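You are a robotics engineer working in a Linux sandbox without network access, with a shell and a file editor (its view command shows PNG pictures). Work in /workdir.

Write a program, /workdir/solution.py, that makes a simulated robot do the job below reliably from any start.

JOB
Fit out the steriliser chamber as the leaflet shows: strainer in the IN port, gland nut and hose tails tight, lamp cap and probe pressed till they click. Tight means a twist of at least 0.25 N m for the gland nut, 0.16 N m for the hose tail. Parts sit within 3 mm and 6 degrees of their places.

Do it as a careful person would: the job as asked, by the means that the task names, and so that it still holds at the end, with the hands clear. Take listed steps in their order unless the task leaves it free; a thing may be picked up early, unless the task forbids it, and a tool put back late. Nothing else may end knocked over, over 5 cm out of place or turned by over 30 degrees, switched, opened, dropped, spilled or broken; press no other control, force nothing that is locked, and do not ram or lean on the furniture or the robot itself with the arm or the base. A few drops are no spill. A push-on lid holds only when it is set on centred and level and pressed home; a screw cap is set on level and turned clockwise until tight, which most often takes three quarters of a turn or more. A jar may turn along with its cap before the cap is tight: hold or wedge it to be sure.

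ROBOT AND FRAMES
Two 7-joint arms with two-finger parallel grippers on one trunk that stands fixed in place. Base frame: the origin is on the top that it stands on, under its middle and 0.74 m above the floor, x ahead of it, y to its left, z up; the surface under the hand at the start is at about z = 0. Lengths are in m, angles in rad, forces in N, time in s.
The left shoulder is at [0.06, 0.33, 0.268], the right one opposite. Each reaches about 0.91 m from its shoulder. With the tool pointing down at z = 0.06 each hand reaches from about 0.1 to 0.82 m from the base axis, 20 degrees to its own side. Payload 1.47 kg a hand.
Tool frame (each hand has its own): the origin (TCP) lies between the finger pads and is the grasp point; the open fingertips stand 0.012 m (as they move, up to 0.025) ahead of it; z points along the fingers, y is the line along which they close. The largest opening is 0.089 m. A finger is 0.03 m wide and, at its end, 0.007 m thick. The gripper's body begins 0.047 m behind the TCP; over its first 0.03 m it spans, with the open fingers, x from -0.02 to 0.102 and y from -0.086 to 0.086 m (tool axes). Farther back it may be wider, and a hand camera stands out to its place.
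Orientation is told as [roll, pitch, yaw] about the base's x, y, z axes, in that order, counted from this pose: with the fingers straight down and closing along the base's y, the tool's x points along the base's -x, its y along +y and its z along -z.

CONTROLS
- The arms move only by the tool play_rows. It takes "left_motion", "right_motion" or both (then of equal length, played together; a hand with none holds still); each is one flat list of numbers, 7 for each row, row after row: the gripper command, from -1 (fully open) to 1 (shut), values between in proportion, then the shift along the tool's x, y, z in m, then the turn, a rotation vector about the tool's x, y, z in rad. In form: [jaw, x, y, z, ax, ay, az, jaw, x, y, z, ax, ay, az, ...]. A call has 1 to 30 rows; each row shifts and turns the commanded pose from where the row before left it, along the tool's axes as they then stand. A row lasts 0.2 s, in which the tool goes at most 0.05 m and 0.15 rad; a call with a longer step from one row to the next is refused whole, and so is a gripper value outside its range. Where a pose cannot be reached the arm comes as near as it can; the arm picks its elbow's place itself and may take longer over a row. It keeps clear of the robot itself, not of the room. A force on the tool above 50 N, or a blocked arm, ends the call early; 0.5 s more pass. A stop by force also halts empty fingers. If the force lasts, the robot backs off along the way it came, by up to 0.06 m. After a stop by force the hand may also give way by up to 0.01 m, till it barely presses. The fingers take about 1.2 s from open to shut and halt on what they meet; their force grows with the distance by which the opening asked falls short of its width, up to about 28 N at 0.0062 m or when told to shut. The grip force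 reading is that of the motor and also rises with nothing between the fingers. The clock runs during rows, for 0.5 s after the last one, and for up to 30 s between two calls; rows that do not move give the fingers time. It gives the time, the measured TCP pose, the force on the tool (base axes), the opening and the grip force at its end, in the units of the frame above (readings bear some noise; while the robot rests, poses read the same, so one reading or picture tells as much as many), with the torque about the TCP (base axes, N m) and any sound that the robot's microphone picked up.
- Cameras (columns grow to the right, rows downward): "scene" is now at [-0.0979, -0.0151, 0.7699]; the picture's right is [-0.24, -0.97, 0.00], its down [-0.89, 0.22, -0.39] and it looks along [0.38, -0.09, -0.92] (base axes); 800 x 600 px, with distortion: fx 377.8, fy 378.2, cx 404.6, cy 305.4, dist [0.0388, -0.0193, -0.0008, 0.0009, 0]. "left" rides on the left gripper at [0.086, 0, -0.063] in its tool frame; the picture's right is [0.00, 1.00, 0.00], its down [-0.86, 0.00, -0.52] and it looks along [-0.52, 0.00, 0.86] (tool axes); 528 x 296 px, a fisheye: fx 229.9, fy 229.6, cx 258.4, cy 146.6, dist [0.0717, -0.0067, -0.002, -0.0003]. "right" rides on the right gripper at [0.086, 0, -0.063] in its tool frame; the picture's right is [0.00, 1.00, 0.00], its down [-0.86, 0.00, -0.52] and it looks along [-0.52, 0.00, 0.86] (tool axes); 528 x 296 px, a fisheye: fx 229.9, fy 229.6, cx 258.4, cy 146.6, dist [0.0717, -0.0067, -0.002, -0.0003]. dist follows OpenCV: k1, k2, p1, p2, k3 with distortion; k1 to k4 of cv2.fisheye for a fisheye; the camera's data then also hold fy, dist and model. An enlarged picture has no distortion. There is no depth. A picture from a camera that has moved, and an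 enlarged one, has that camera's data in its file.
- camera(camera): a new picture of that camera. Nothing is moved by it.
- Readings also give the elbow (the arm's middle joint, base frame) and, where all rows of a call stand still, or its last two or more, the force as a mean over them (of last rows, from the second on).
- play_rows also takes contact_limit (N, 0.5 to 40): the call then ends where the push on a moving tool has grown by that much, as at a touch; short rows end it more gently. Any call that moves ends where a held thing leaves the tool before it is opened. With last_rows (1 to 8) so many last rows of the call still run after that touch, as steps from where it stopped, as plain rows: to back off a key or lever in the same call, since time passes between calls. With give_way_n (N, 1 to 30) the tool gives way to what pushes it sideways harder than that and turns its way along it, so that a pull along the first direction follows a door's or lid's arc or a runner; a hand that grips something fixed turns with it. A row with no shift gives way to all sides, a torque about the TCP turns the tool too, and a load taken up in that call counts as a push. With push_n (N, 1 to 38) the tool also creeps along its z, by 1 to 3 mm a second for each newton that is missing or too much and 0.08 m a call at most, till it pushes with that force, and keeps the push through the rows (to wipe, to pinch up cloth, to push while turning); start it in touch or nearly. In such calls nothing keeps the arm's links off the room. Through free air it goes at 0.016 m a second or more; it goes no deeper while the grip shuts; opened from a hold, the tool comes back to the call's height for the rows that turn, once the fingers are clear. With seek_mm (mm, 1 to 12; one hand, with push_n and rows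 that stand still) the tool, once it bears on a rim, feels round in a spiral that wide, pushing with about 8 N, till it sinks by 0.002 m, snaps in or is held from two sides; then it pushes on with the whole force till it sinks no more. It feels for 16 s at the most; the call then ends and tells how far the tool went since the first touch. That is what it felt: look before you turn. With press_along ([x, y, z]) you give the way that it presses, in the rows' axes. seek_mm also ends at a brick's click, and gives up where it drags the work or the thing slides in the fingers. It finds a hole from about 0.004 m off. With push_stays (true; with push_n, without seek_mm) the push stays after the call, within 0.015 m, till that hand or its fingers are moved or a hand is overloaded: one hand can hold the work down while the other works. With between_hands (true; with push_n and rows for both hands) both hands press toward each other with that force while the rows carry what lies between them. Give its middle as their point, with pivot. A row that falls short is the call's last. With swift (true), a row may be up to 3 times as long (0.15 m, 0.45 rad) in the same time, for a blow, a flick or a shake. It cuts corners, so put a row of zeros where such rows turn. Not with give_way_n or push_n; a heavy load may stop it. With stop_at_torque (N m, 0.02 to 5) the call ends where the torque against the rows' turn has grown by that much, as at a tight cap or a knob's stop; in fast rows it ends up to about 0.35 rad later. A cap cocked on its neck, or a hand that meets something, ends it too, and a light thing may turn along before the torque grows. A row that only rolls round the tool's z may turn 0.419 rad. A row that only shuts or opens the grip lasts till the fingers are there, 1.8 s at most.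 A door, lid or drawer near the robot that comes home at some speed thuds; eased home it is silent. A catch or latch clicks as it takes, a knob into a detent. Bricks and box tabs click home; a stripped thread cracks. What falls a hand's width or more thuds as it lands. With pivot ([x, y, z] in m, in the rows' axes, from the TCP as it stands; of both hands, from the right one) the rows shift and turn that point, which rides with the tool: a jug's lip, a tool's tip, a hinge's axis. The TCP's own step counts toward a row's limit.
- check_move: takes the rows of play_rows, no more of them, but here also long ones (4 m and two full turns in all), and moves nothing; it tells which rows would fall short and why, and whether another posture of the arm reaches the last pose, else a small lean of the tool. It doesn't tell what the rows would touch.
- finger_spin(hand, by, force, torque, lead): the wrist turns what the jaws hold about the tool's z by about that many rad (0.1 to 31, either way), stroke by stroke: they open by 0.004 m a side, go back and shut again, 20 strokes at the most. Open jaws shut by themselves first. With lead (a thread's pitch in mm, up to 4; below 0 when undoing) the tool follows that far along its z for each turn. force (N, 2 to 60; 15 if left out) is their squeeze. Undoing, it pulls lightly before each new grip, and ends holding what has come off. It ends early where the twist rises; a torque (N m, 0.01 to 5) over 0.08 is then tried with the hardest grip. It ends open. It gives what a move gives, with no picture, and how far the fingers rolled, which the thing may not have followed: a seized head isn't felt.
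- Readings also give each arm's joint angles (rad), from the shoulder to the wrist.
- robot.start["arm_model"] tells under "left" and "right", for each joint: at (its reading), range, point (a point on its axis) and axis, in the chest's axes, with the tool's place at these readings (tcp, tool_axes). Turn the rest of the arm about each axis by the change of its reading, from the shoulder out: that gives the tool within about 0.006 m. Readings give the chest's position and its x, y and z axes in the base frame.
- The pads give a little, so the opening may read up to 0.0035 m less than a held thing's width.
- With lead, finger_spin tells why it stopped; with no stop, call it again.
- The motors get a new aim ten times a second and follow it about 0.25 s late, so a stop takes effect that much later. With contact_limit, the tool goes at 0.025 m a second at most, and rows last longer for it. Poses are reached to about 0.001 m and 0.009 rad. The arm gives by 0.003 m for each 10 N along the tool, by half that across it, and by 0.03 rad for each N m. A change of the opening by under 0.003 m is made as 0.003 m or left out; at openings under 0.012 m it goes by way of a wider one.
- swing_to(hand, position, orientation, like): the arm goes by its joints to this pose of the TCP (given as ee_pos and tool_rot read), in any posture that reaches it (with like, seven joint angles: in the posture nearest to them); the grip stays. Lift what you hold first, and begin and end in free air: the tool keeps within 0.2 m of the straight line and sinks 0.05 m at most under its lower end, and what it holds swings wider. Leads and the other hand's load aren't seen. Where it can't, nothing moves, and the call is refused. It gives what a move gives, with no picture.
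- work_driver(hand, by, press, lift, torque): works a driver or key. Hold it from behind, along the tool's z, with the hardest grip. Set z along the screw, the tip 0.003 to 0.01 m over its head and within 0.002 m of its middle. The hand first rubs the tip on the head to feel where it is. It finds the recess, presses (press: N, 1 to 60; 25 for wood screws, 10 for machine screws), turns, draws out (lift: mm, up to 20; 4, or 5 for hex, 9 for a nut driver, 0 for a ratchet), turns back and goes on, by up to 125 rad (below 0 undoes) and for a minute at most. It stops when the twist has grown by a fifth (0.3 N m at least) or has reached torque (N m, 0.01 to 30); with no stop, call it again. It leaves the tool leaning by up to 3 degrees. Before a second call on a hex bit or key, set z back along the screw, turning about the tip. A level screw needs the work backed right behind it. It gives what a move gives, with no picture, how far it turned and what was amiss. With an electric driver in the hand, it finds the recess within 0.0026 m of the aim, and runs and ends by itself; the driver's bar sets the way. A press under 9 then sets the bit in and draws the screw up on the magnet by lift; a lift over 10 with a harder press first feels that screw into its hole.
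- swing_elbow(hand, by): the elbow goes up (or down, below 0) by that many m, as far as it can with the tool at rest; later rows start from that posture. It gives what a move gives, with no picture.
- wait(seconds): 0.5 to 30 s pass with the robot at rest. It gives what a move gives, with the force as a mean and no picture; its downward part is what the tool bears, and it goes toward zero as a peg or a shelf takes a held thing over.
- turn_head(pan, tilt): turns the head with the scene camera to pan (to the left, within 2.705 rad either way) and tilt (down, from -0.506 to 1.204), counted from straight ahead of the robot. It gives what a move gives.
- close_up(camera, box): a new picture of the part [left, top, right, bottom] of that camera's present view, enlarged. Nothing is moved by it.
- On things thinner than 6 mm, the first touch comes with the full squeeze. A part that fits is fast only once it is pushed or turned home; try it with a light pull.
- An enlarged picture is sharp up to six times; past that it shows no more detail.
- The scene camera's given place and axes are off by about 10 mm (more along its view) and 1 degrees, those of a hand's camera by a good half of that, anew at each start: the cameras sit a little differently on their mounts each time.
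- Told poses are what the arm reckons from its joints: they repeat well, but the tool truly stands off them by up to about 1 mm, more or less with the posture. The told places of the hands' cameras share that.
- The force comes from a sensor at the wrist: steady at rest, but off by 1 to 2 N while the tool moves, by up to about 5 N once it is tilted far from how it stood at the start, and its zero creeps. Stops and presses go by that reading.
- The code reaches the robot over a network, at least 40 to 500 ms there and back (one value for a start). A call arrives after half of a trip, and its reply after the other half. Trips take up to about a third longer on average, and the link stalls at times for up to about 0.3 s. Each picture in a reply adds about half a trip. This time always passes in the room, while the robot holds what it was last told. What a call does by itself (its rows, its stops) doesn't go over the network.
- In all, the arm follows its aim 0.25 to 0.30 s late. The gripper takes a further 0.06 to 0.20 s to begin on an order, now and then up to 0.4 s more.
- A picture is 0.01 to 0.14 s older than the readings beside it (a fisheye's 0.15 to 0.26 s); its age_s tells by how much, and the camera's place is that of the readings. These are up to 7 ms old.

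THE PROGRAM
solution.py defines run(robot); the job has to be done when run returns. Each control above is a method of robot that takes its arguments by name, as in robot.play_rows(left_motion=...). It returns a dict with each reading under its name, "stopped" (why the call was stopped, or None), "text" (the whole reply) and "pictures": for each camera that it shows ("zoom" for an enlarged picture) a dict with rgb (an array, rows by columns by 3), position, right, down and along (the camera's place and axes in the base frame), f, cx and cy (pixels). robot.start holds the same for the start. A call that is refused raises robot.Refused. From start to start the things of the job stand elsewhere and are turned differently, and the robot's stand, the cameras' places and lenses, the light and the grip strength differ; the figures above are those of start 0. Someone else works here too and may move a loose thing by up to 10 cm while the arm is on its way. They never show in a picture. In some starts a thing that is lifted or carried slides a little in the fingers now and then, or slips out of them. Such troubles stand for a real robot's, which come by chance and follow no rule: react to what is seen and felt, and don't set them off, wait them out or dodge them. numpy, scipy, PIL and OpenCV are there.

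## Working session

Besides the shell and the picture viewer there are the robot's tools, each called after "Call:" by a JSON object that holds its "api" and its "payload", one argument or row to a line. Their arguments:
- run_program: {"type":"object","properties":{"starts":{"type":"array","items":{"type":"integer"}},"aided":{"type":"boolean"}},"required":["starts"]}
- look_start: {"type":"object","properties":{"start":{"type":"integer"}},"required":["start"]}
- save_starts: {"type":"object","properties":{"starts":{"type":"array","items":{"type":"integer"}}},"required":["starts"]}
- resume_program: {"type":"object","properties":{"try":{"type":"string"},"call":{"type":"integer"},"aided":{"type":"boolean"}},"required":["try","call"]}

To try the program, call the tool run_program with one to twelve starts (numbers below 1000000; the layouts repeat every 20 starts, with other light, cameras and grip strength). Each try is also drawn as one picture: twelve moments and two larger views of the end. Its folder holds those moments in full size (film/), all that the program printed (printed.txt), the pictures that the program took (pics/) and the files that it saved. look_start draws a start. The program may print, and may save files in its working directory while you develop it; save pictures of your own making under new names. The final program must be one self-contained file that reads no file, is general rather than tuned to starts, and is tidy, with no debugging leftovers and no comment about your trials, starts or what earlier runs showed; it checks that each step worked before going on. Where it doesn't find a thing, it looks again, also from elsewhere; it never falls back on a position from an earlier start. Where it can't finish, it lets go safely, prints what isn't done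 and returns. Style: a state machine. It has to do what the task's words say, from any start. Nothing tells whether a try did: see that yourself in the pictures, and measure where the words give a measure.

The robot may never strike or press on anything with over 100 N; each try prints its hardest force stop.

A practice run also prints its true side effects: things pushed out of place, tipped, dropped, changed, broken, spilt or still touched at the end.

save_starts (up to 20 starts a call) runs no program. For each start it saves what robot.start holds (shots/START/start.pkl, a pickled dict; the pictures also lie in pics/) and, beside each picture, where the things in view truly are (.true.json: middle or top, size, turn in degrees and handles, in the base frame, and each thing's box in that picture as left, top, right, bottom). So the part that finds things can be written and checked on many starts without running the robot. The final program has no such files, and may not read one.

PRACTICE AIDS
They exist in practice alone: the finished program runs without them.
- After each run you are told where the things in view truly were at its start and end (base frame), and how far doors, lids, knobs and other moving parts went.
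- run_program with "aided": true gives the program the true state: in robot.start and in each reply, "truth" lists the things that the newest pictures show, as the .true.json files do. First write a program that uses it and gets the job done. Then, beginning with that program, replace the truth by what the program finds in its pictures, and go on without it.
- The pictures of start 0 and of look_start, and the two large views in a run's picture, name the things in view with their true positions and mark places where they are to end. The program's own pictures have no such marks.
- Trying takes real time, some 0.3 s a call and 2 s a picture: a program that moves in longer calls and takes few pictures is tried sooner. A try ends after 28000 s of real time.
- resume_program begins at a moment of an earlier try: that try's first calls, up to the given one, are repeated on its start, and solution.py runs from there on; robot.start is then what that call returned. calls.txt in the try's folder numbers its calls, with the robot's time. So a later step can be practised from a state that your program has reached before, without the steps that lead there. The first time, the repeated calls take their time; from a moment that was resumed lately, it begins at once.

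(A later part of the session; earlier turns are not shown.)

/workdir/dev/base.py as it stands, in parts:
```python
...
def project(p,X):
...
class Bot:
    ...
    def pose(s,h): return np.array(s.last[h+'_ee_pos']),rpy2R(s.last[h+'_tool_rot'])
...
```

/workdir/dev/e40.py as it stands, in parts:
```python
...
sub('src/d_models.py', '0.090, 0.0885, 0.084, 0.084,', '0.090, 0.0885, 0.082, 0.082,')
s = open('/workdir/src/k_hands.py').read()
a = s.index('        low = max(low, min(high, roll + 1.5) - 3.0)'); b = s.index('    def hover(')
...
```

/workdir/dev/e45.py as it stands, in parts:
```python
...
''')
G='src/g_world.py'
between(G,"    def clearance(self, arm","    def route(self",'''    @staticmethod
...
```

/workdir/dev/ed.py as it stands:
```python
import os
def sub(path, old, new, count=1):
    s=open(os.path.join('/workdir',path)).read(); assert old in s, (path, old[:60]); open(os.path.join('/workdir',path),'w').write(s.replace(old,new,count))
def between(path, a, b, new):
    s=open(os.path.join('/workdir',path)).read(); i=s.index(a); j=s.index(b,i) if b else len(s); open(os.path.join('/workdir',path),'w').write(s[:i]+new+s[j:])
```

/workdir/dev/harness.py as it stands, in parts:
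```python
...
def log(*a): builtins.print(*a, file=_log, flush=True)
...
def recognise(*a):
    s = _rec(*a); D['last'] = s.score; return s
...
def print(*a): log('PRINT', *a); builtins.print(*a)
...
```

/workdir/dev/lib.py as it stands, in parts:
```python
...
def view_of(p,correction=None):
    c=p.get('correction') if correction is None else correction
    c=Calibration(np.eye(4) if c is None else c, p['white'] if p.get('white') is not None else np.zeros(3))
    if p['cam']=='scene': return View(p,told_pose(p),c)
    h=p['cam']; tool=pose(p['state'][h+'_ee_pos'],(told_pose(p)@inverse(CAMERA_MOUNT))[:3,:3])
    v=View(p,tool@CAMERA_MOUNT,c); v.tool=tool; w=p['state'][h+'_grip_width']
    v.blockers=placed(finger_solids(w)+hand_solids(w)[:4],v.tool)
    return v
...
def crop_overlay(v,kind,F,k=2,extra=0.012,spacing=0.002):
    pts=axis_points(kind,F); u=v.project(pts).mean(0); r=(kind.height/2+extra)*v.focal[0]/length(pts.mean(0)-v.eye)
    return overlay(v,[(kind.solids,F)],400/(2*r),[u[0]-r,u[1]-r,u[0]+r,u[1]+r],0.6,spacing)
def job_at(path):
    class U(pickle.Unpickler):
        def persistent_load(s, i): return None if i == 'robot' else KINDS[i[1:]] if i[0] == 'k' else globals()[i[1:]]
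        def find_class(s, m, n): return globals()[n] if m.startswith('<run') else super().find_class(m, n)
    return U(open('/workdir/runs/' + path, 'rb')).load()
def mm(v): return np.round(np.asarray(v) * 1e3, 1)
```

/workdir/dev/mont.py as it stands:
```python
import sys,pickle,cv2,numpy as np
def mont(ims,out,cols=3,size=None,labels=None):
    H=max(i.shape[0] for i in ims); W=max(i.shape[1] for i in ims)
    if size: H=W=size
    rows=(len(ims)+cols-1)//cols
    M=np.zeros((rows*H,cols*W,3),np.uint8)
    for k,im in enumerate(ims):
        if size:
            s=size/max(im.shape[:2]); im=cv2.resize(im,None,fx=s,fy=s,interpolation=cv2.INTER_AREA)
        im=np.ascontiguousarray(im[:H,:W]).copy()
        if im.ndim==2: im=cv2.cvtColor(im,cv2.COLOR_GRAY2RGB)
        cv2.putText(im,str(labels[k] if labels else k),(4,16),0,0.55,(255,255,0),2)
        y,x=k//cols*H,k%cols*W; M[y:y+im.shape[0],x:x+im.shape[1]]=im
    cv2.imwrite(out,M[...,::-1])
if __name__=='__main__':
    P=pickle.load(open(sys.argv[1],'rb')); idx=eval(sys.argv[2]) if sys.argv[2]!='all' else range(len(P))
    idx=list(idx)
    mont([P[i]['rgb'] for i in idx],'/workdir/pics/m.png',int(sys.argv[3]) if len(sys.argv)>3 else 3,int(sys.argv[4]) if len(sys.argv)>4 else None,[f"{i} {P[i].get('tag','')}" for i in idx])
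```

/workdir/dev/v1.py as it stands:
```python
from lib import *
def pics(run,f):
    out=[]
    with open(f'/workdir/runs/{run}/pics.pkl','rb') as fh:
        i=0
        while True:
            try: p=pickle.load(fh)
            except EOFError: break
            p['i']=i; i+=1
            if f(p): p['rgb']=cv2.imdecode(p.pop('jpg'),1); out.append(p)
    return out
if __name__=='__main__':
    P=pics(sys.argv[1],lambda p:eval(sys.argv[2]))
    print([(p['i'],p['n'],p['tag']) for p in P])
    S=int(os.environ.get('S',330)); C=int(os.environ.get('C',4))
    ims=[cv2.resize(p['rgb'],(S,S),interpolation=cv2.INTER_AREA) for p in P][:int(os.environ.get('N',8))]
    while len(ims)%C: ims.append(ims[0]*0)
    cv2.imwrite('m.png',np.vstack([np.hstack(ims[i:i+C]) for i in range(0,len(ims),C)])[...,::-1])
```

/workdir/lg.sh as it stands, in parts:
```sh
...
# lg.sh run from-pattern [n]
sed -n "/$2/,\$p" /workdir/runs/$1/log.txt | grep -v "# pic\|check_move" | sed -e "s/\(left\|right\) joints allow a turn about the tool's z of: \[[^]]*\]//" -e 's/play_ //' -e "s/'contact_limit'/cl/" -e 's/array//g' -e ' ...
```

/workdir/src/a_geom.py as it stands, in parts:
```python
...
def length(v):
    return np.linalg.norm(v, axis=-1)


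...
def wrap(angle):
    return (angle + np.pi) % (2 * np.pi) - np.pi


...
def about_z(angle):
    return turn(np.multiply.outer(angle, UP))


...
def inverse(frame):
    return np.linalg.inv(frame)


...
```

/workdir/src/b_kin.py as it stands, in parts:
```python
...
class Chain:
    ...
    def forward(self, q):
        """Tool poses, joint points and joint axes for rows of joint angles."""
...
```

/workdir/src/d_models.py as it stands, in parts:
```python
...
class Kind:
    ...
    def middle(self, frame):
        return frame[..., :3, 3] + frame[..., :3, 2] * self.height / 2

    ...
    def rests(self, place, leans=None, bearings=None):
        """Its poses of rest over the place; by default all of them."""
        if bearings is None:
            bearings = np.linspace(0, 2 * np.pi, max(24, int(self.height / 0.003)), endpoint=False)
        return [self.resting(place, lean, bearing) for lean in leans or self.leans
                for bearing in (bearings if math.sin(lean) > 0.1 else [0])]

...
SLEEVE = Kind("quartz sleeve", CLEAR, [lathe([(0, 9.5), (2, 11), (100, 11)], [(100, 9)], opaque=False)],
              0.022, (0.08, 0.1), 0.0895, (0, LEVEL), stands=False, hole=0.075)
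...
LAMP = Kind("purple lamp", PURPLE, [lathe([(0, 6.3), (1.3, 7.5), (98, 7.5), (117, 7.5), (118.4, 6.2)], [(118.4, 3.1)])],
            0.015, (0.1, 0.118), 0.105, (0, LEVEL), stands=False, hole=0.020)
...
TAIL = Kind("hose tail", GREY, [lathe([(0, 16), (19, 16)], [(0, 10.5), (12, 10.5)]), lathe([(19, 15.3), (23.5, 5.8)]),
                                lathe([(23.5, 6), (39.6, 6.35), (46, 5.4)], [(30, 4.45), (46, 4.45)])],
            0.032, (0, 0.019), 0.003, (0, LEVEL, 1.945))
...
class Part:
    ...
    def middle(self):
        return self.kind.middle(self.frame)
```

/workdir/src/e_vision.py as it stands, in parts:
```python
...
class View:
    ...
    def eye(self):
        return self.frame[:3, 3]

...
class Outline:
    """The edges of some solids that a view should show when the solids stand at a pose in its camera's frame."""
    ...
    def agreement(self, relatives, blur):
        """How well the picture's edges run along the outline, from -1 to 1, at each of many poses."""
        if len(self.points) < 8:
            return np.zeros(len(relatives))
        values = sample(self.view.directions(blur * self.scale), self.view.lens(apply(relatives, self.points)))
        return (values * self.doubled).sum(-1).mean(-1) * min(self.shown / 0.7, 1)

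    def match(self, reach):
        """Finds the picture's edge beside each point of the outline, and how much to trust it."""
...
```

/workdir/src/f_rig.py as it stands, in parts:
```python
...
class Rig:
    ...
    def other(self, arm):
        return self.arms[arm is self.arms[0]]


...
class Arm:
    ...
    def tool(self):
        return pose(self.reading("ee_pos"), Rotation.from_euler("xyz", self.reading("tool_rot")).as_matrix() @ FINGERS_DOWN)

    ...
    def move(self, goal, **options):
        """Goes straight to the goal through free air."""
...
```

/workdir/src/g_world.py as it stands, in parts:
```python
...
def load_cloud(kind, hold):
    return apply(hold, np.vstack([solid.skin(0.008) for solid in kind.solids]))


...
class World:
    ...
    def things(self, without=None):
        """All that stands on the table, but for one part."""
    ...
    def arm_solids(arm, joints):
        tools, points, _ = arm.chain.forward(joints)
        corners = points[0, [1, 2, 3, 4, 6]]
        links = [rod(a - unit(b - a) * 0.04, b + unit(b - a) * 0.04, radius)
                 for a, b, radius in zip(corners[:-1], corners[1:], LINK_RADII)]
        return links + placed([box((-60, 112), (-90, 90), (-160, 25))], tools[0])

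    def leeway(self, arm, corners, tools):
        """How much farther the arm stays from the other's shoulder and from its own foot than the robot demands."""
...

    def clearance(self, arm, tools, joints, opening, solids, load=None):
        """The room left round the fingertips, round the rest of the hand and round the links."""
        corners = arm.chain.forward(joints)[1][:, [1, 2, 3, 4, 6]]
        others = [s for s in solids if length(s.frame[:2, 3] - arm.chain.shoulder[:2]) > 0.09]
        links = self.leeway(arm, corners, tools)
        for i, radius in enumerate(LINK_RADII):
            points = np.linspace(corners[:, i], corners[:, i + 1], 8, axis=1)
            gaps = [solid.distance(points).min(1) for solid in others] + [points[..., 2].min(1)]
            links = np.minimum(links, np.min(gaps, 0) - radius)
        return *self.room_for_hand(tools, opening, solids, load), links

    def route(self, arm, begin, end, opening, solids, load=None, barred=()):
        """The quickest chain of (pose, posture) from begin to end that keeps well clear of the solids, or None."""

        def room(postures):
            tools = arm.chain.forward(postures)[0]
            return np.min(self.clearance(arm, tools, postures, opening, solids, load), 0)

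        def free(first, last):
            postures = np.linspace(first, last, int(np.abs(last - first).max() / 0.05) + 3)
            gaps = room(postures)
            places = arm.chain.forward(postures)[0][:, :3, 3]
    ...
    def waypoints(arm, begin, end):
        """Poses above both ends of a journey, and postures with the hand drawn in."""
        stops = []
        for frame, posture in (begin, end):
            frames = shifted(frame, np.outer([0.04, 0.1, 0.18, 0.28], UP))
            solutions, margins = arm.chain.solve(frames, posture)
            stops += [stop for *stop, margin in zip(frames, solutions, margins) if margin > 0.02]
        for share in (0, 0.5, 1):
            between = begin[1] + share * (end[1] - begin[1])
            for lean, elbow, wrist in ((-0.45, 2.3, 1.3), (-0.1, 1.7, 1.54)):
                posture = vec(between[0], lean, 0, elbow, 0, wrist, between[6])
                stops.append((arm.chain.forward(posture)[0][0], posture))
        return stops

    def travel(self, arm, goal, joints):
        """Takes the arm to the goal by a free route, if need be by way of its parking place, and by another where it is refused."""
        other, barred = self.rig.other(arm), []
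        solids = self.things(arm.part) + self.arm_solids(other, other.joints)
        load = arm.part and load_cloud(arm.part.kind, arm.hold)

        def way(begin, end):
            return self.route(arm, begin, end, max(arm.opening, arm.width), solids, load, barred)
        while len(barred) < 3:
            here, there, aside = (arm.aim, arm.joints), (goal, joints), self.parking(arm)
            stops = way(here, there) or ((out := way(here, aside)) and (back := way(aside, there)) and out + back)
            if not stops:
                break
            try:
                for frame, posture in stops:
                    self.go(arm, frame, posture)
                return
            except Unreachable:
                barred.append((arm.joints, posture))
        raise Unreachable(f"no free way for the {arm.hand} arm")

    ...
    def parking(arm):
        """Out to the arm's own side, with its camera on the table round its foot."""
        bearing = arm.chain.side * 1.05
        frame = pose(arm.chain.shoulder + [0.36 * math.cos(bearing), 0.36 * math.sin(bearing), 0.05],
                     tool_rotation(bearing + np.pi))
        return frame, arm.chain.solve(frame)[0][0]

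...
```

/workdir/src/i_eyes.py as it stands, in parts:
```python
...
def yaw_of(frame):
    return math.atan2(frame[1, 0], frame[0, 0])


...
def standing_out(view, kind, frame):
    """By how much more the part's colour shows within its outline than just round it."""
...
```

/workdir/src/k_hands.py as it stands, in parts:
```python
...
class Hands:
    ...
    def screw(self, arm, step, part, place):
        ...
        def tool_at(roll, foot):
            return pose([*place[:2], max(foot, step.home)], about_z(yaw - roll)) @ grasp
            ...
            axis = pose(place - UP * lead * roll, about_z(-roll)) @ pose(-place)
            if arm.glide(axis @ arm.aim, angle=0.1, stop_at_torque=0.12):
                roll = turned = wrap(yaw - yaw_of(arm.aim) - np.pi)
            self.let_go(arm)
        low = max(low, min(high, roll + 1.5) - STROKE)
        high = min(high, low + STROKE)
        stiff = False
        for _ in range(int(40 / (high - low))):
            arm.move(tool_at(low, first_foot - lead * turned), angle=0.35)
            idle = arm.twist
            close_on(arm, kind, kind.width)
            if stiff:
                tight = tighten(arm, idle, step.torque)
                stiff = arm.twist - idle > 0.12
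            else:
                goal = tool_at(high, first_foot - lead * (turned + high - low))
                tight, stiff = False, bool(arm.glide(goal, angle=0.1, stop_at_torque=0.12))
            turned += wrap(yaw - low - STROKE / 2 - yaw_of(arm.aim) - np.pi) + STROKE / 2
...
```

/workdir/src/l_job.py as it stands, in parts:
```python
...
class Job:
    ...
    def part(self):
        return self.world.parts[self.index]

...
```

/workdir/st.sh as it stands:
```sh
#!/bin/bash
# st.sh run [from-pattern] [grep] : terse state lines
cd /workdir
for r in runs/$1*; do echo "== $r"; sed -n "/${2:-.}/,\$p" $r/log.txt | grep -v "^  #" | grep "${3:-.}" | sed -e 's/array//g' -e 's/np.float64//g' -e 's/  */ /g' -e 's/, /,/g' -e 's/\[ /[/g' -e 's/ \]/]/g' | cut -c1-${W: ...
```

```bash
cd /workdir/dev; cat > w7.py <<'E'
from lib import *
j=job_at(sys.argv[1]); w=j.world; a=j.rig.arms[int(sys.argv[2])]; o=j.rig.other(a)
solids=w.things(None)+w.arm_solids(o,o.joints)
b=(a.aim,a.joints); e=w.parking(a); op=max(a.opening,a.width)
print(a.joints,e[1],mm(o.tool[:3,3]))
stops=[b,e,*w.waypoints(a,b,e)]; Q=np.array([q for _,q in stops]); T=a.chain.forward(Q)[0]
for i,(t,q,c) in enumerate(zip(T,Q,np.array(w.clearance(a,T,Q,op,solids)).T)): print(i,mm(t[:3,3]).round(),q.round(1),mm(c).round())
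print(w.route(a,b,e,op,solids) is not None)
for i in (0,2,3,4,5):
  s=''
  for k in range(1,len(Q)):
    q=np.linspace(Q[i],Q[k],30); c=np.array(w.clearance(a,a.chain.forward(q)[0],q,op,solids)); s+=f" {k}:{c.min()*1e3:.0f}{'thl'[c.min(1).argmin()]}"
  print(i,s)
E
python3 w7.py 044_start38/cp_381_take.pkl 0
```

```text
[ 1.328  0.834 -0.016  1.892  0.387 -0.62  -0.168] [-1.0504 -0.4046  0.      2.1788  0.0001  1.3675 -0.0002] [ 239.2 -642.3  317.8]
0 [ 312. -326.   78.] [ 1.3  0.8 -0.   1.9  0.4 -0.6 -0.2] [16. 30. 30.]
1 [239. 642. 318.] [-1.1 -0.4  0.   2.2  0.   1.4 -0. ] [30. 30. 30.]
2 [ 312. -326.  118.] [ 1.4  0.7 -0.   1.9  0.4 -0.6 -0.2] [30. 30. 26.]
3 [ 312. -326.  178.] [ 1.4  0.6 -0.1  2.   0.5 -0.4 -0.3] [30. 30. 14.]
4 [ 312. -326.  258.] [ 1.7  0.5 -0.4  1.9  0.7 -0.2 -0.4] [30. 30.  4.]
5 [ 312. -326.  358.] [ 2.1  0.4 -0.9  1.8  0.6  0.1 -0.2] [30. 30.  8.]
6 [239. 642. 358.] [-1.1 -0.4 -0.   2.1  0.   1.5 -0. ] [30. 30. 30.]
7 [239. 642. 418.] [-1.1 -0.4 -0.   1.8  0.   1.6 -0. ] [30. 30. 30.]
8 [239. 642. 498.] [-1.1 -0.2 -0.   1.5  0.   1.9 -0. ] [30. 30. 30.]
9 [239. 642. 598.] [-1.1  0.1 -0.   0.7 -0.   2.3 -0. ] [30. 30. 30.]
10 [143.  -4. 287.] [ 1.3 -0.4  0.   2.3  0.   1.3 -0.2] [30. 30. 30.]
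11 [ 167. -101.  386.] [ 1.3 -0.1  0.   1.7  0.   1.5 -0.2] [30. 30. 16.]
12 [401. 282. 287.] [ 0.1 -0.4  0.   2.3  0.   1.3 -0.1] [30. 30. 30.]
13 [500. 268. 386.] [ 0.1 -0.1  0.   1.7  0.   1.5 -0.1] [30. 30. 30.]
14 [232. 629. 287.] [-1.1 -0.4  0.   2.3  0.   1.3 -0. ] [30. 30. 30.]
15 [281. 715. 386.] [-1.1 -0.1  0.   1.7  0.   1.5 -0. ] [30. 30. 30.]
False
0  1:-26l 2:16t 3:14l 4:3l 5:0l 6:-21l 7:-15l 8:-11l 9:-2h 10:-30l 11:-58l 12:-2t 13:-2t 14:-27l 15:-42l
2  1:-2h 2:26l 3:14l 4:4l 5:3l 6:-2h 7:-2h 8:-2h 9:-1h 10:-33l 11:-61l 12:9t 13:-2h 14:-4l 15:-14l
3  1:-2h 2:14l 3:14l 4:4l 5:5l 6:-2h 7:-2h 8:1h 9:14l 10:-40l 11:-64l 12:14l 13:3t 14:-2h 15:-2h
4  1:-1t 2:4l 3:4l 4:4l 5:3l 6:4l 7:4l 8:4l 9:4l 10:-45l 11:-69l 12:4l 13:4l 14:-2t 15:4l
5  1:8l 2:3l 3:5l 4:3l 5:8l 6:8l 7:8l 8:8l 9:8l 10:-11l 11:-38l 12:8l 13:8l 14:1t 15:8l
```

```bash
cd /workdir/dev; python3 - <<'E'
from ed import *
sub('src/g_world.py','''            stops += [stop for *stop, margin in zip(frames, solutions, margins) if margin > 0.02]
''','''            stops += [stop for *stop, margin in zip(frames, solutions, margins) if margin > 0.02]
            lifted = posture - np.outer([0.15, 0.3], np.eye(7)[1])
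            stops += zip(arm.chain.forward(lifted)[0], lifted)
''')
sub('src/k_hands.py','''            arm.move(tool_at(low, first_foot - lead * turned), angle=0.35)
''','''            back = tool_at(low, first_foot - lead * turned)
            arm.move(arm.aim @ pose(np.zeros(3), about_z(wrap(yaw_of(arm.aim) - yaw_of(back)))), angle=0.35)
            arm.move(back)
''')
E
python3 w7.py 044_start38/cp_381_take.pkl 0 | grep -E "^(True|False)"; python3 w7.py 044_start34/cp_466_take.pkl 1 | grep -E "^(True|False)"; grep -h "^LOCATE" ../runs/044_*/log.txt | awk '{k=$3; if($4!="True"&&$4!="False"){print "?"} a[k]=a[k]" "$5 (($0 ~ /\[ ?90\./)?"L":"")} END{for(k in a) print k":"a[k]}' | sed 's/0\././g'
cat > w9.py <<'E'
from v1 import *
import re
ims=[]
for run in sys.argv[1:]:
    L=open(f'../runs/{run}/log.txt').read().split('\n'); want={}
    for i,l in enumerate(L):
        m=re.match(r'LOCATE hose tail (\w+) ([\d.]+)',l)
        if m and float(m[2])<0.4: want[int(re.search(r'# pic (\d+)',L[i-1])[1])]=float(m[2])
    for p in pics(run,lambda p:p['i'] in want)[:2]:
        v=view_of(p); F=min((q[1] for q in p['parts'] if q[0]==TAIL.name and q[1] is not None),key=lambda F:length(v.project(TAIL.middle(F))-v.size/2))
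        r=recognise(v,TAIL,TAIL.rests(TAIL.middle(F)*[1,1,0]),0.018,True); rel=inverse(v.frame)@r.frame
        print(run,p['i'],want[p['i']],round(r.score,2),'outline',Outline(v,TAIL.solids,rel,0.001).agreement(rel[None],0.0005).round(2),round(standing_out(v,TAIL,r.frame),2))
        ims.append(cv2.resize(crop_overlay(v,TAIL,r.frame,spacing=0.0025),(380,380)))
ims=ims[:6]
while len(ims)%3: ims.append(ims[0]*0)
cv2.imwrite('m.png',np.vstack([np.hstack(ims[i:i+3]) for i in range(0,len(ims),3)])[...,::-1])
E
python3 w9.py 044_start27 044_start31 044_start22 044_start34 044_start37
```

```text
False
False
tail: .47 .54L .52 .52 .53L .54 .34L .54L .54 .32L .48 .54L .55 .53 .51 .52L .57 .44L .58 .52 .55L .54 .26L .48L .55L .55 .53L .58 .52L .55 .31L .46 .42 .5L .54 .54 .55L .5L .53 .31L .41L .49L .55 .4L .49L .5 .56L .58 .43L .58L .58 .43 .48 .53 .56 .52L .52 .23L .37L .53 .48L .5 .48L .36L .48L .55 .38L .54
cap: .66 .46 .63 .61 .71 .54 .74 .53 .63 .71 .68 .67 .62 .67 .55 .61 .6 .65
strainer: .63 .61 .6 .58 .62 .63 .68 .58 .63 .61 .61 .63 .44 .64
nut: .76 .7 .76 .68 .75 .75 .7 .76 .8 .78 .79 .75 .7 .79 .74 .67 .72 .72
probe: .56 .47 .45L .6L .54L .66L .48L .61L .47L .48L .63L .57L .43L .63L .43L .68L .54L .65L .49L
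lamp: .76 .74 .77 .68 .79 .75 .69 .76 .79 .62 .73 .69
seal: .82 .68 .82 .76 .82 .74 .81 .77 .8 .78 .77 .82 .71 .72 .71 .75 .78 .83 .76 .77 .76
sleeve: .65 .44 .54 .45 .52 .44 .51 .52 .56 .57 .59 .5 .64
044_start27 68 0.26 0.26 outline [0.26] 0.94
044_start31 78 0.31 0.31 outline [0.31] 0.9
044_start22 47 0.34 0.34 outline [0.34] 0.78
044_start22 86 0.32 0.32 outline [0.32] 0.92
044_start34 79 0.31 0.31 outline [0.31] 0.88
```

View /workdir/dev/m.png

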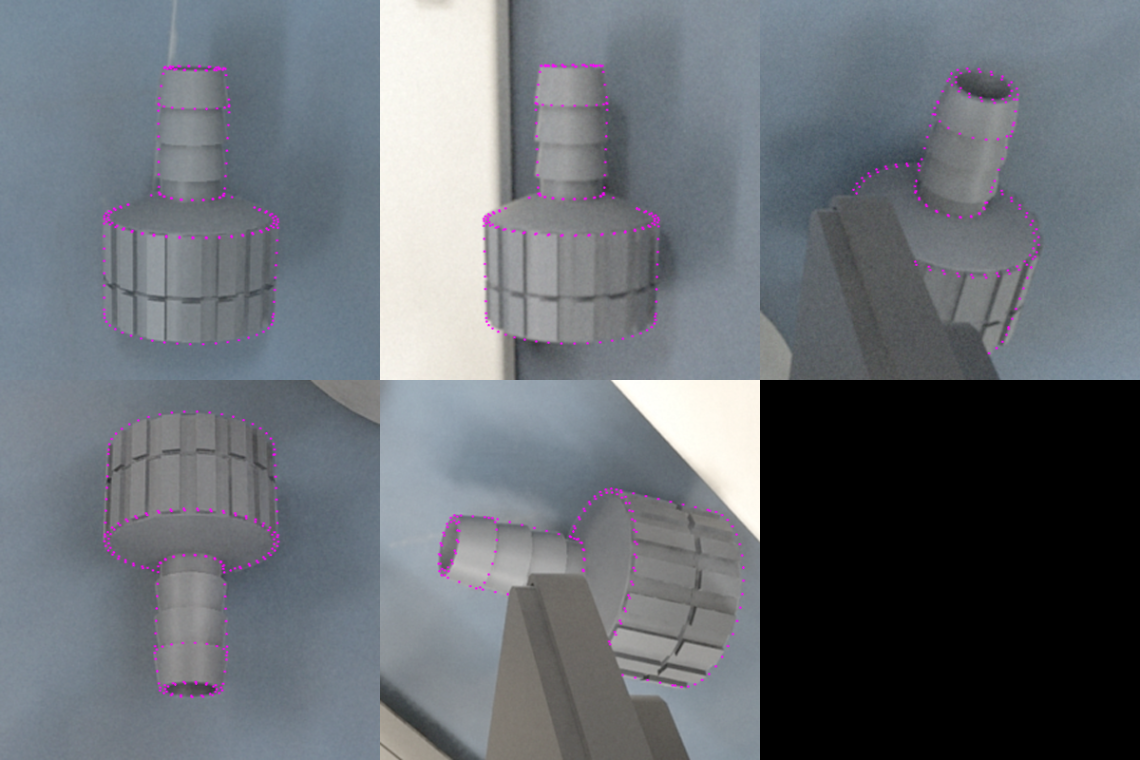

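```bash
cd /workdir/dev; python3 - <<'E'
from ed import *
between('src/i_eyes.py','    colour = 1 if kind in (SLEEVE, LAMP)','def recognise','''    if kind in (SLEEVE, LAMP):
        return float(outline)
    return float(outline * np.interp(standing_out(view, kind, frame), [0, 0.45, 0.6, 1], [0.6 * expected, 1, 1, 1.4]))


''')
E
sed -i 's/for i in (0,2,3,4,5):/for i in (0,2,3,6,7):/' w7.py; python3 w7.py 044_start38/cp_381_take.pkl 0 | grep -v "^\(8\|9\|1[0-3]\) \[" ; python3 w7.py 044_start34/cp_466_take.pkl 1 | tail -5
```

```text
[ 1.328  0.834 -0.016  1.892  0.387 -0.62  -0.168] [-1.0504 -0.4046  0.      2.1788  0.0001  1.3675 -0.0002] [ 239.2 -642.3  317.8]
0 [ 312. -326.   78.] [ 1.3  0.8 -0.   1.9  0.4 -0.6 -0.2] [16. 30. 30.]
1 [239. 642. 318.] [-1.1 -0.4  0.   2.2  0.   1.4 -0. ] [30. 30. 30.]
2 [ 312. -326.  118.] [ 1.4  0.7 -0.   1.9  0.4 -0.6 -0.2] [30. 30. 26.]
3 [ 312. -326.  178.] [ 1.4  0.6 -0.1  2.   0.5 -0.4 -0.3] [30. 30. 14.]
4 [ 312. -326.  258.] [ 1.7  0.5 -0.4  1.9  0.7 -0.2 -0.4] [30. 30.  4.]
5 [ 312. -326.  358.] [ 2.1  0.4 -0.9  1.8  0.6  0.1 -0.2] [30. 30.  8.]
6 [ 317. -346.  185.] [ 1.3  0.7 -0.   1.9  0.4 -0.6 -0.2] [30. 30. 13.]
7 [ 318. -351.  293.] [ 1.3  0.5 -0.   1.9  0.4 -0.6 -0.2] [30. 30. 10.]
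14 [143.  -4. 287.] [ 1.3 -0.4  0.   2.3  0.   1.3 -0.2] [30. 30. 30.]
15 [ 167. -101.  386.] [ 1.3 -0.1  0.   1.7  0.   1.5 -0.2] [30. 30. 16.]
16 [401. 282. 287.] [ 0.1 -0.4  0.   2.3  0.   1.3 -0.1] [30. 30. 30.]
17 [500. 268. 386.] [ 0.1 -0.1  0.   1.7  0.   1.5 -0.1] [30. 30. 30.]
18 [232. 629. 287.] [-1.1 -0.4  0.   2.3  0.   1.3 -0. ] [30. 30. 30.]
19 [281. 715. 386.] [-1.1 -0.1  0.   1.7  0.   1.5 -0. ] [30. 30. 30.]
False
0  1:-26l 2:16t 3:14l 4:3l 5:0l 6:13l 7:10l 8:-21l 9:-15l 10:-11l 11:-2h 12:-4l 13:-2h 14:-30l 15:-58l 16:-2t 17:-2t 18:-27l 19:-42l
2  1:-2h 2:26l 3:14l 4:4l 5:3l 6:13l 7:10l 8:-2h 9:-2h 10:-2h 11:-1h 12:-2h 13:-2h 14:-33l 15:-61l 16:9t 17:-2h 18:-4l 19:-14l
3  1:-2h 2:14l 3:14l 4:4l 5:5l 6:13l 7:10l 8:-2h 9:-2h 10:1h 11:14l 12:-2h 13:-2h 14:-40l 15:-64l 16:14l 17:3t 18:-2h 19:-2h
6  1:-2h 2:13l 3:13l 4:4l 5:3l 6:13l 7:10l 8:-2h 9:1h 10:9h 11:13l 12:-0h 13:9h 14:-39l 15:-55l 16:13t 17:-2t 18:-2h 19:-2h
7  1:10l 2:10l 3:10l 4:4l 5:5l 6:10l 7:10l 8:10l 9:10l 10:10l 11:10l 12:10l 13:10l 14:-39l 15:-51l 16:10l 17:10l 18:10l 19:10l
0  1:-25l 2:16t 3:4l 4:5l 5:8l 6:5l 7:5l 8:-19l 9:-15l 10:-9l 11:-10l 12:-3l 13:-2h 14:11l 15:14l 16:-2t 17:-2h 18:-26l 19:-39l
2  1:-2h 2:16l 3:4l 4:5l 5:6l 6:5l 7:5l 8:-2h 9:-2h 10:-2h 11:-2h 12:-2h 13:-2h 14:8l 15:11l 16:-2t 17:-2h 18:-2h 19:-13l
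3  1:-2h 2:4l 3:4l 4:4l 5:4l 6:4l 7:4l 8:-2h 9:-2h 10:-1h 11:4l 12:-2t 13:-0h 14:4l 15:4l 16:4l 17:-2t 18:-2h 19:-2h
6  1:-1h 2:5l 3:4l 4:5l 5:5l 6:5l 7:5l 8:-1h 9:-1h 10:5l 11:5l 12:1h 13:5l 14:5l 15:5l 16:-2t 17:-2t 18:-2h 19:-2h
7  1:13l 2:5l 3:4l 4:12l 5:13l 6:5l 7:13l 8:13l 9:13l 10:13l 11:13l 12:13l 13:13l 14:13l 15:13l 16:13l 17:13l 18:13l 19:13l
```

```bash
cd /workdir/dev; python3 - <<'E'
from ed import *
sub('src/g_world.py','def clearance(self, arm, tools, joints, opening, solids, load=None):','def clearance(self, arm, tools, joints, opening, solids, load=None, slack=0.0):')
sub('src/g_world.py','links = self.leeway(arm, corners, tools)','links = self.leeway(arm, corners, tools) + slack')
sub('src/g_world.py','''solids, load=None, barred=()):
        """The quickest chain of (pose, posture) from begin to end that keeps well clear of the solids, or None."""
''','''solids, load=None, barred=(), slack=0.0):
        """The quickest chain of (pose, posture) from begin to end that keeps well clear of the solids, or None.

        With slack, it may use up that much of its leeway."""
''')
sub('src/g_world.py','postures, opening, solids, load), 0)','postures, opening, solids, load, slack), 0)')
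between('src/g_world.py','    def travel(self','            if not stops:','''    def travel(self, arm, goal, joints):
        """Takes the arm to the goal by a free route, and by another where the robot refuses that."""
        other, barred = self.rig.other(arm), []
        solids = self.things(arm.part) + self.arm_solids(other, other.joints)
        load = arm.part and load_cloud(arm.part.kind, arm.hold)

        def way(*stops, slack=0.0):
            legs = [self.route(arm, begin, end, max(arm.opening, arm.width), solids, load, barred, slack)
                    for begin, end in zip(stops[:-1], stops[1:])]
            return sum(legs, []) if all(legs) else None
        while len(barred) < 3:
            here, there = (arm.aim, arm.joints), (goal, joints)
            stops = way(here, there) or way(here, self.parking(arm), there) or way(here, there, slack=0.015)
''')
E
sed -i 's/^print(w.route(a,b,e,op,solids) is not None)/r=w.route(a,b,e,op,solids,slack=0.015); print(r is not None, [mm(f[:3,3]).round() for f,_ in r or []])/' w7.py
python3 w7.py 044_start38/cp_381_take.pkl 0 | grep -E "^(True|False)"; python3 w7.py 044_start34/cp_466_take.pkl 1 | grep -E "^(True|False)"; python3 w8.py 044_start27 044_start31 044_start34 2>&1 | cut -c1-330; cd ..; for s in 22 31 34; do N=60 W=150 ./st.sh 044_start$s . "PLAN\|PRINT" | sed 's/ take.*//; s/PLAN //' | tr '\n' '|' | cut -c1-1900; echo; done
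```

```text
True [array([ 318., -351.,  293.]), array([239., 642., 318.])]
True [array([303., 426., 314.]), array([ 239., -642.,  318.])]
044_start27 [0.1  0.   5.56] [0.1  0.   5.56] eeve:0.66/0 seal:0.95/0  nut:1.09/0 lamp:0.80/0  cap:0.80/0 iner:1.01/0 tail:0.63/0 tail:0.51/1 robe:0.56/0
    eeve 0.57/0.98 0.5, seal 0.67/0.94 8.0, seal 0.67/0.94 7.2, seal 0.62/0.69 1.4,  nut 0.59/0.98 0.4, lamp 0.66/0.18 -0.5,  cap 0.70/0.61 1.5,  cap 0.71/0.60 0.8, iner 0.60/0.87 2.2, tail 0.49/0.85 -1.6, tail 0.50/0.86 -1.5, robe 0.59/0.91 12.4, robe 0.67/0.97 0.5
044_start31 [0.14 0.01 5.5 ] [0.14 0.01 5.5 ] eeve:0.67/0 seal:0.96/0  nut:0.98/0 lamp:0.78/0  cap:0.89/0 iner:1.02/0 tail:0.44/0 tail:0.33/1 robe:0.69/0
    eeve 0.40/0.99 -2.1, seal 0.61/0.92 8.4, seal 0.59/0.69 0.1,  nut 0.57/1.00 -0.1,  nut 0.66/0.50 0.1, lamp 0.69/0.19 0.2,  cap 0.68/0.60 1.9,  cap 0.69/0.59 -0.5, iner 0.66/0.80 0.0, tail 0.37/0.84 -2.1, tail 0.45/0.88 -1.3, robe 0.64/0.95 14.6, robe 0.72/0.93 -0.5
044_start34 [0.1  0.01 5.41] [0.1  0.01 5.41] eeve:0.65/0 seal:0.95/3  nut:1.06/0 lamp:0.74/0  cap:0.90/0 iner:1.03/0 tail:0.42/0 tail:0.35/2 robe:0.54/0
    eeve 0.61/0.98 1.1, seal 0.63/0.92 6.0, seal 0.63/0.69 -0.9,  nut 0.59/1.00 0.4, lamp 0.65/0.15 -0.1,  cap 0.64/0.61 1.9,  cap 0.63/0.60 1.1, iner 0.64/0.77 0.8, tail 0.43/0.89 -1.6, tail 0.48/0.96 -0.7, robe 0.40/0.96 13.6, robe 0.71/0.94 0.5
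== runs/044_start22|quartz sleeve left tilt -0.2 cost 1.8 fits True|PRINT TAKE: the left hand stopped in row 5 (left hand): the held thing left the tool; the commanded pose is now the measured one|quartz sleeve left tilt -0.35 cost 1.8 fits True|sleeve seal left tilt 0.0 cost 2.4 fits True|gland nut left tilt 0.0 cost 1.3 fits True|purple lamp left tilt -0.2 cost 1.2 fits True|lamp cap left tilt 0.2 cost 2.6 fits False|lamp cap right tilt 0.0 cost 1.1 fits True|PRINT TAKE: the fingers did not close on the lamp cap|lamp cap right tilt 0.0 cost 1.0 fits True|inlet strainer right tilt 0.0 cost 1.9 fits True|hose tail right tilt 1.02 cost 1.9 fits False|hose tail right tilt 0.0 cost 1.7 fits True|hose tail right tilt -0.56 cost 3.0 fits False|hose tail left tilt 0.0 cost 1.7 fits True|temperature probe left tilt -1.82 cost 2.2 fits False|temperature probe left tilt -0.72 cost 2.2 fits True|PRINT The chamber is fitted out.|

== runs/044_start31|quartz sleeve right tilt -0.2 cost 2.0 fits True|sleeve seal right tilt -0.62 cost 3.2 fits False|PRINT TAKE: the sleeve seal is not in the hand|sleeve seal right tilt -0.5 cost 3.8 fits False|sleeve seal right tilt 0.0 cost 1.6 fits True|gland nut right tilt 0.35 cost 2.7 fits False|gland nut right tilt 0.0 cost 1.0 fits True|PRINT INSERT: the right arm's swing fell short: stopped (right hand): the held thing left the tool; the commanded pose is now the measured one|gland nut right tilt 0.0 cost 0.9 fits True|PRINT SCREW: row 1 steps farther than a row can; nothing moved|purple lamp right tilt 0.0 cost 1.2 fits True|lamp cap right tilt 0.0 cost 1.0 fits True|inlet strainer right tilt 0.0 cost 1.8 fits True|hose tail left tilt 1.82 cost 3.1 fits False|PRINT TAKE: the fingers did not close on the hose tail|hose tail right tilt -1.57 cost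 3.0 fits False|hose tail left tilt 1.02 cost 2.6 fits False|hose tail left tilt 0.0 cost 1.6 fits True|hose tail right tilt -1.57 cost 1.6 fits False|hose tail right tilt -1.57 cost 1.1 fits False|hose tail left tilt 1.12 cost 3.5 fits False|hose tail left tilt 0.0 cost 1.3 fits True|temperature probe right tilt -1.02 cost 2.1 fits True|PRINT The chamber is fitted out.|

== runs/044_start34|quartz sleeve left tilt -0.2 cost 1.7 fits True|sleeve seal right tilt -0.5 cost 1.6 fits False|PRINT TAKE: the right hand stopped in row 7 (right hand): the held thing left the tool; the commanded pose is now the measured one|sleeve seal right tilt -0.5 cost 1.9 fits False|PRINT TAKE: the sleeve seal is not in the hand|sleeve seal right tilt -0.5 cost 1.5 fits False|sleeve seal right tilt 0.0 cost 1.7 fits True|PRINT INSERT: the right arm's swing fell short: stopped (right hand): the held thing left the tool; the commanded pose is now the measured one|sleeve seal left tilt 0.0 cost 2.3 fits True|gland nut left tilt 0.0 cost 1.1 fits True|purple lamp left tilt 0.0 cost 1.0 fits True|lamp cap right tilt 0.0 cost 1.2 fits True|inlet strainer left tilt -0.62 cost 1.4 fits False|inlet strainer left tilt 0.0 cost 2.6 fits True|hose tail right tilt 1.82 cost 2.0 fits False|hose tail right tilt 1.02 cost 2.5 fits False|hose tail left tilt 0.0 cost 2.4 fits True|PRINT TAKE: no free way for the right arm|PRINT FIND_PARTS: no free way for the right arm|hose tail left tilt 0.0 cost 2.3 fits True|hose tail right tilt 1.57 cost 3.2 fits False|hose tail right tilt 1.02 cost 1.8 fits False|hose tail right tilt 0.0 cost 1.0 fits True|temperature probe right tilt -1.57 cost 1.5 fits False|temperature probe right tilt -0.56 cost 1.5 fits True|PRINT The chamber is fitted out.|
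```

```bash
cd /workdir; grep -h -A22 "^PLAN sleeve seal .* tilt -\?0\.[1-9]" runs/044_*/log.txt runs/032_*/log.txt runs/031_*/log.txt | grep -v "# pic\|check_move\|swing\|^STATE take\|^--" | sed -e "s/\(left\|right\) joints allow a turn about the tool's z of: \[[^]]*\]//" -e 's/play_ //' -e "s/'contact_limit'/cl/" -e 's/array//g' -e 's/, /,/g' -e 's/  */ /g' -e 's/ T \[[^]]*\]//' -e 's/stopped in row [0-9]* ([a-z]* hand)//' | awk '/^PLAN/{on=($0~/tilt -?0\.[1-9]/); k=0} /^STATE/{on=0} on && (/^PLAN|^LOCATE|^PRINT/ || /cl: 2.5/ || k>0){print; if(/cl: 2.5/)k=4; else if(k>0)k--}' | cut -c1-175 | head -70
```

```text
PLAN sleeve seal right tilt -0.5 cost 1.3 fits False take [ 227. -235.6 30.7] put [ 320.8 -439.2 30.7]
LOCATE sleeve seal True 0.76 [ 224.8 -235.3 4. ] err None None [0. 0.]
 # 85 173.0 r (9,[2.9,0.0,5.3],[0.0,0.0,0.0]) {cl: 2.5} p [226.0,-234.3,28.3] [0.0,-0.497,-2.62] F [0.0,-0.3,0.8] w 0.0407 0.1 | : TOUCH
 # 86 173.8 r (1,[-0.6,0.0,-1.1],[0.0,0.0,0.0]) p [226.0,-234.4,29.2] [0.0,-0.497,-2.62] F [0.3,-0.2,-0.3] w 0.0407 0.0 
 # 87 175.0 r (1,[0.0,0.0,0.0],[0.0,0.0,0.0]) p [226.0,-234.4,29.3] [0.0,-0.497,-2.62] F [0.5,-0.3,0.1] w 0.022 5.1 
 # 88 177.1 r (7,[-7.8,0.0,-74.2],[0.0,0.0,0.0]) p [251.2,-220.3,98.5] [0.0,-0.496,-2.62] F [0.3,-0.3,-0.6] w 0.022 4.6 
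PLAN sleeve seal right tilt -0.5 cost 2.3 fits False take [ 172.2 -286.6 30.7] put [ 320.6 -379. 30.7]
LOCATE sleeve seal True 0.74 [ 172.2 -287.4 4. ] err None None [0. 0.]
 # 83 178.3 r (9,[2.9,0.0,5.3],[0.0,0.0,0.0]) {cl: 2.5} p [173.6,-285.9,28.5] [0.003,-0.499,-2.355] F [0.3,0.3,1.3] w 0.0411 0.0 | : TOUCH
 # 84 179.1 r (1,[-0.6,0.0,-1.1],[0.0,0.0,0.0]) p [173.4,-286.2,29.9] [0.003,-0.499,-2.355] F [0.2,0.2,0.9] w 0.0411 0.2 
 # 85 181.1 r (1,[0.0,0.0,0.0],[0.0,0.0,0.0]) p [173.9,-286.3,30.7] [0.005,-0.499,-2.355] F [1.2,-1.4,2.9] w 0.0239 2.9 
 # 86 183.2 r (7,[-7.7,0.0,-74.1],[0.0,0.0,0.0]) p [193.7,-265.7,98.6] [0.003,-0.501,-2.355] F [0.1,-0.1,0.6] w 0.0208 4.3 
PLAN sleeve seal right tilt -0.5 cost 2.5 fits False take [ 170.4 -301.3 30.7] put [ 321. -360.6 30.7]
LOCATE sleeve seal True 0.77 [ 168.2 -300.8 4. ] err None None [0. 0.]
 # 81 167.3 r (9,[2.9,0.0,5.3],[0.0,0.0,0.0]) {cl: 2.5} p [170.1,-300.3,28.2] [0.0,-0.5,-2.88] F [-0.4,0.2,0.3] w 0.0408 0.0 | : TOUCH
 # 82 168.1 r (1,[-0.6,0.0,-1.1],[0.0,0.0,0.0]) p [169.8,-300.2,29.3] [0.0,-0.5,-2.88] F [-0.4,0.1,0.2] w 0.0408 0.1 
 # 83 169.3 r (1,[0.0,0.0,0.0],[0.0,0.0,0.0]) p [169.9,-300.1,29.5] [0.0,-0.5,-2.88] F [-0.3,0.1,0.9] w 0.0216 4.3 
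 # 84 171.3 r (7,[-7.8,-0.0,-74.3],[0.0,0.0,0.0]) p [197.6,-293.2,99.1] [0.0,-0.497,-2.88] F [-0.6,0.1,-0.1] w 0.0216 3.8 
PLAN sleeve seal right tilt -0.62 cost 3.2 fits False take [ 154.9 -288.1 30.7] put [ 284.4 -460. 30.7]
LOCATE sleeve seal True 0.78 [ 150.7 -288.1 4. ] err None None [0. 0.]
 # 81 175.7 r (9,[3.5,0.0,4.9],[0.0,0.0,0.0]) {cl: 2.5} p [168.9,-288.0,51.7] [0.0,-0.623,-3.136] F [-0.1,-1.2,-0.6] w 0.0407 0.2 
 # 82 177.0 r (1,[0.0,0.0,0.0],[0.0,0.0,0.0]) p [168.9,-288.0,51.7] [0.0,-0.623,-3.136] F [-0.4,-1.2,-0.5] w 0.02 0.0 
 # 83 178.5 r (4,[-7.6,0.1,-47.1],[0.0,0.0,0.0]) p [190.5,-288.3,94.7] [-0.002,-0.62,3.137] F [-0.2,-1.4,-0.8] w 0.02 0.0 
PRINT TAKE: the sleeve seal is not in the hand
PLAN sleeve seal right tilt -0.5 cost 3.8 fits False take [ 151.5 -287.5 30.7] put [ 281.2 -460. 30.7]
LOCATE sleeve seal True 0.77 [ 150.3 -288.1 4. ] err None None [0. 0.]
 # 112 249.7 r (9,[2.9,0.0,5.3],[0.0,0.0,0.0]) {cl: 2.5} p [151.4,-287.1,28.1] [0.004,-0.501,-2.618] F [-0.1,-1.3,-0.3] w 0.0407 0.1 | : TOUCH
 # 113 250.6 r (1,[-0.6,0.0,-1.1],[0.0,0.0,0.0]) p [152.0,-287.1,29.3] [0.004,-0.501,-2.618] F [-0.2,-1.1,-0.6] w 0.0407 0.0 
 # 114 251.9 r (1,[0.0,0.0,0.0],[0.0,0.0,0.0]) p [152.1,-287.1,29.3] [0.004,-0.501,-2.618] F [0.2,-1.3,-0.7] w 0.0216 3.9 
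 # 115 254.0 r (7,[-7.9,0.0,-74.4],[0.0,0.0,0.0]) p [176.1,-273.2,98.5] [0.004,-0.501,-2.616] F [-0.2,-1.4,-1.0] w 0.0216 4.3 
PLAN sleeve seal right tilt -0.5 cost 1.6 fits False take [ 208.5 -312.5 30.7] put [ 281.1 -459.7 30.7]
LOCATE sleeve seal True 0.71 [ 206.4 -312.4 4. ] err None None [0. 0.]
 # 89 214.5 r (9,[2.9,0.0,5.3],[0.0,0.0,0.0]) {cl: 2.5} p [208.7,-312.2,28.2] [0.0,-0.501,3.14] F [0.5,-0.1,0.3] w 0.0416 0.1 | : TOUCH
 # 90 215.6 r (1,[-0.6,0.0,-1.1],[0.0,0.0,0.0]) p [207.7,-311.9,29.0] [0.0,-0.501,3.14] F [0.5,-0.2,-0.3] w 0.0416 0.0 
 # 91 217.7 r (1,[0.0,0.0,0.0],[0.0,0.0,0.0]) p [208.0,-311.9,29.2] [0.0,-0.501,3.14] F [0.6,-0.2,0.6] w 0.0204 7.5 
 # 92 219.9 r (7,[-7.8,0.0,-74.3],[0.0,0.0,0.0]) p [236.4,-312.4,98.9] [0.0,-0.499,3.14] F [0.4,0.0,0.0] w 0.0196 0.0 | : the held thing left the tool; the commanded pose is n
PRINT TAKE: the right hand : the held thing left the tool; the commanded pose is now the measured one
PLAN sleeve seal right tilt -0.5 cost 1.9 fits False take [ 192.2 -312.2 30.7] put [ 281. -459.4 30.7]
LOCATE sleeve seal True 0.72 [ 190.3 -312.6 4. ] err None None [0. 0.]
 # 125 306.8 r (9,[2.9,0.0,5.3],[0.0,0.0,0.0]) {cl: 2.5} p [192.5,-311.6,28.4] [-0.002,-0.503,-2.618] F [0.2,-0.1,0.4] w 0.0407 0.0 | : TOUCH
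 # 126 307.8 r (1,[-0.6,0.0,-1.1],[0.0,0.0,0.0]) p [191.4,-311.8,29.2] [-0.002,-0.503,-2.618] F [0.2,-0.2,-0.5] w 0.0407 0.1 
 # 127 309.3 r (1,[0.0,0.0,0.0],[0.0,0.0,0.0]) p [191.7,-311.7,29.3] [-0.002,-0.503,-2.618] F [0.5,-0.2,0.0] w 0.02 0.0 
 # 128 311.6 r (7,[-7.7,0.0,-74.2],[0.0,0.0,0.0]) p [216.4,-296.5,98.8] [0.0,-0.497,-2.616] F [0.3,0.0,-0.2] w 0.02 0.0 
PRINT TAKE: the sleeve seal is not in the hand
PLAN sleeve seal right tilt -0.5 cost 1.5 fits False take [ 216.9 -400.1 30.7] put [ 280.6 -461. 30.7]
LOCATE sleeve seal True 0.71 [ 217.5 -399.6 4. ] err None None [0. 0.]
 # 160 400.9 r (9,[2.9,0.0,5.3],[0.0,0.0,0.0]) {cl: 2.5} p [219.2,-400.2,28.5] [-0.002,-0.502,2.616] F [0.3,-0.2,0.0] w 0.0407 0.1 | : TOUCH
 # 161 401.9 r (1,[-0.6,0.0,-1.1],[0.0,0.0,0.0]) p [218.8,-400.3,29.2] [-0.002,-0.502,2.616] F [0.2,-0.1,-0.2] w 0.0407 0.1 
 # 162 403.6 r (1,[0.0,0.0,0.0],[0.0,0.0,0.0]) p [218.9,-400.4,29.3] [-0.002,-0.502,2.616] F [0.4,-0.2,0.1] w 0.022 4.9 
 # 163 405.8 r (7,[-7.7,-0.0,-74.1],[0.0,0.0,0.0]) p [244.0,-414.9,98.7] [-0.002,-0.502,2.616] F [0.3,0.0,-0.4] w 0.022 4.3 
PLAN sleeve seal right tilt -0.62 cost 3.2 fits False take [ 155.8 -288.9 30.7] put [ 284.4 -460. 30.7]
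LOCATE sleeve seal True 0.75 [ 150.3 -289. 4. ] err [ 0.3 -1. 0. ] (0,[0.0,0.008]) [0. 0.]
 # 82 168.8 r (9,[3.5,-0.0,4.9],[0.0,0.0,0.0]) {cl: 2.5} p [168.6,-289.2,51.8] [0.004,-0.618,3.136] F [0.3,-0.4,0.2] w 0.0407 0.0 
 # 83 170.3 r (1,[0.0,0.0,0.0],[0.0,0.0,0.0]) p [168.5,-289.2,51.8] [0.004,-0.618,3.136] F [0.2,-0.4,0.0] w 0.02 0.0 
 # 84 171.8 r (4,[-7.8,0.8,-46.4],[0.01,-0.0,0.0]) p [189.1,-290.1,94.4] [-0.009,-0.621,3.141] F [0.3,-0.4,-0.1] w 0.02 0.0 
PRINT TAKE: the sleeve seal is not in the hand
PLAN sleeve seal right tilt -0.5 cost 3.8 fits False take [ 152.4 -288.3 30.7] put [ 281.2 -460. 30.7]
LOCATE sleeve seal True 0.75 [ 150.7 -289. 4. ] err [ 0.7 -1. 0. ] (0,[0.0,0.008]) [0. 0.]
 # 113 242.4 r (9,[2.9,0.0,5.3],[0.0,0.0,0.0]) {cl: 2.5} p [152.9,-288.5,28.1] [0.002,-0.499,-2.616] F [0.4,-0.5,0.6] w 0.0407 0.0 | : TOUCH
 # 114 243.3 r (1,[-0.6,0.0,-1.1],[0.0,0.0,0.0]) p [152.7,-288.5,29.5] [0.002,-0.499,-2.616] F [0.4,-0.4,0.0] w 0.0407 0.1 
 # 115 244.7 r (1,[0.0,0.0,0.0],[0.0,0.0,0.0]) p [152.8,-288.5,29.8] [0.002,-0.499,-2.616] F [0.4,-0.6,1.3] w 0.0212 3.1 
 # 116 246.8 r (7,[-7.9,0.0,-74.4],[0.0,0.0,0.0]) p [177.2,-274.8,98.4] [0.002,-0.499,-2.618] F [0.4,-0.2,-0.3] w 0.0212 3.1 
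PLAN sleeve seal right tilt -0.5 cost 1.7 fits False take [ 203.9 -309.9 30.7] put [ 301.2 -420. 30.7]
LOCATE sleeve seal True 0.73 [ 201.6 -308.6 4. ] err [-0.4 0.4 0. ] (0,[0.0,0.008]) [0. 0.]
 # 84 173.2 r (9,[2.9,0.0,5.3],[0.0,0.0,0.0]) {cl: 2.5} p [203.8,-308.7,28.3] [-0.002,-0.502,3.14] F [-0.5,0.1,0.0] w 0.0403 0.1 | : TOUCH
 # 85 174.1 r (1,[-0.6,0.0,-1.1],[0.0,0.0,0.0]) p [203.8,-308.6,29.7] [-0.002,-0.502,3.14] F [-0.8,0.1,0.2] w 0.0403 0.1 
 # 86 175.8 r (1,[0.0,0.0,0.0],[0.0,0.0,0.0]) p [203.6,-308.6,29.7] [-0.004,-0.502,3.14] F [-0.9,0.3,0.5] w 0.0217 4.0 
 # 87 177.9 r (7,[-7.8,0.0,-74.2],[0.0,0.0,0.0]) p [232.0,-308.5,98.5] [-0.002,-0.501,3.14] F [-0.6,0.7,-0.1] w 0.0217 4.9 
PLAN sleeve seal right tilt -0.5 cost 1.6 fits False take [ 208.7 -313.5 30.7] put [ 301.2 -420. 30.7]
LOCATE sleeve seal True 0.71 [ 206.7 -312. 4. ] err [0.7 0. 0. ] (0,[0.0,0.008]) [0. 0.]
```

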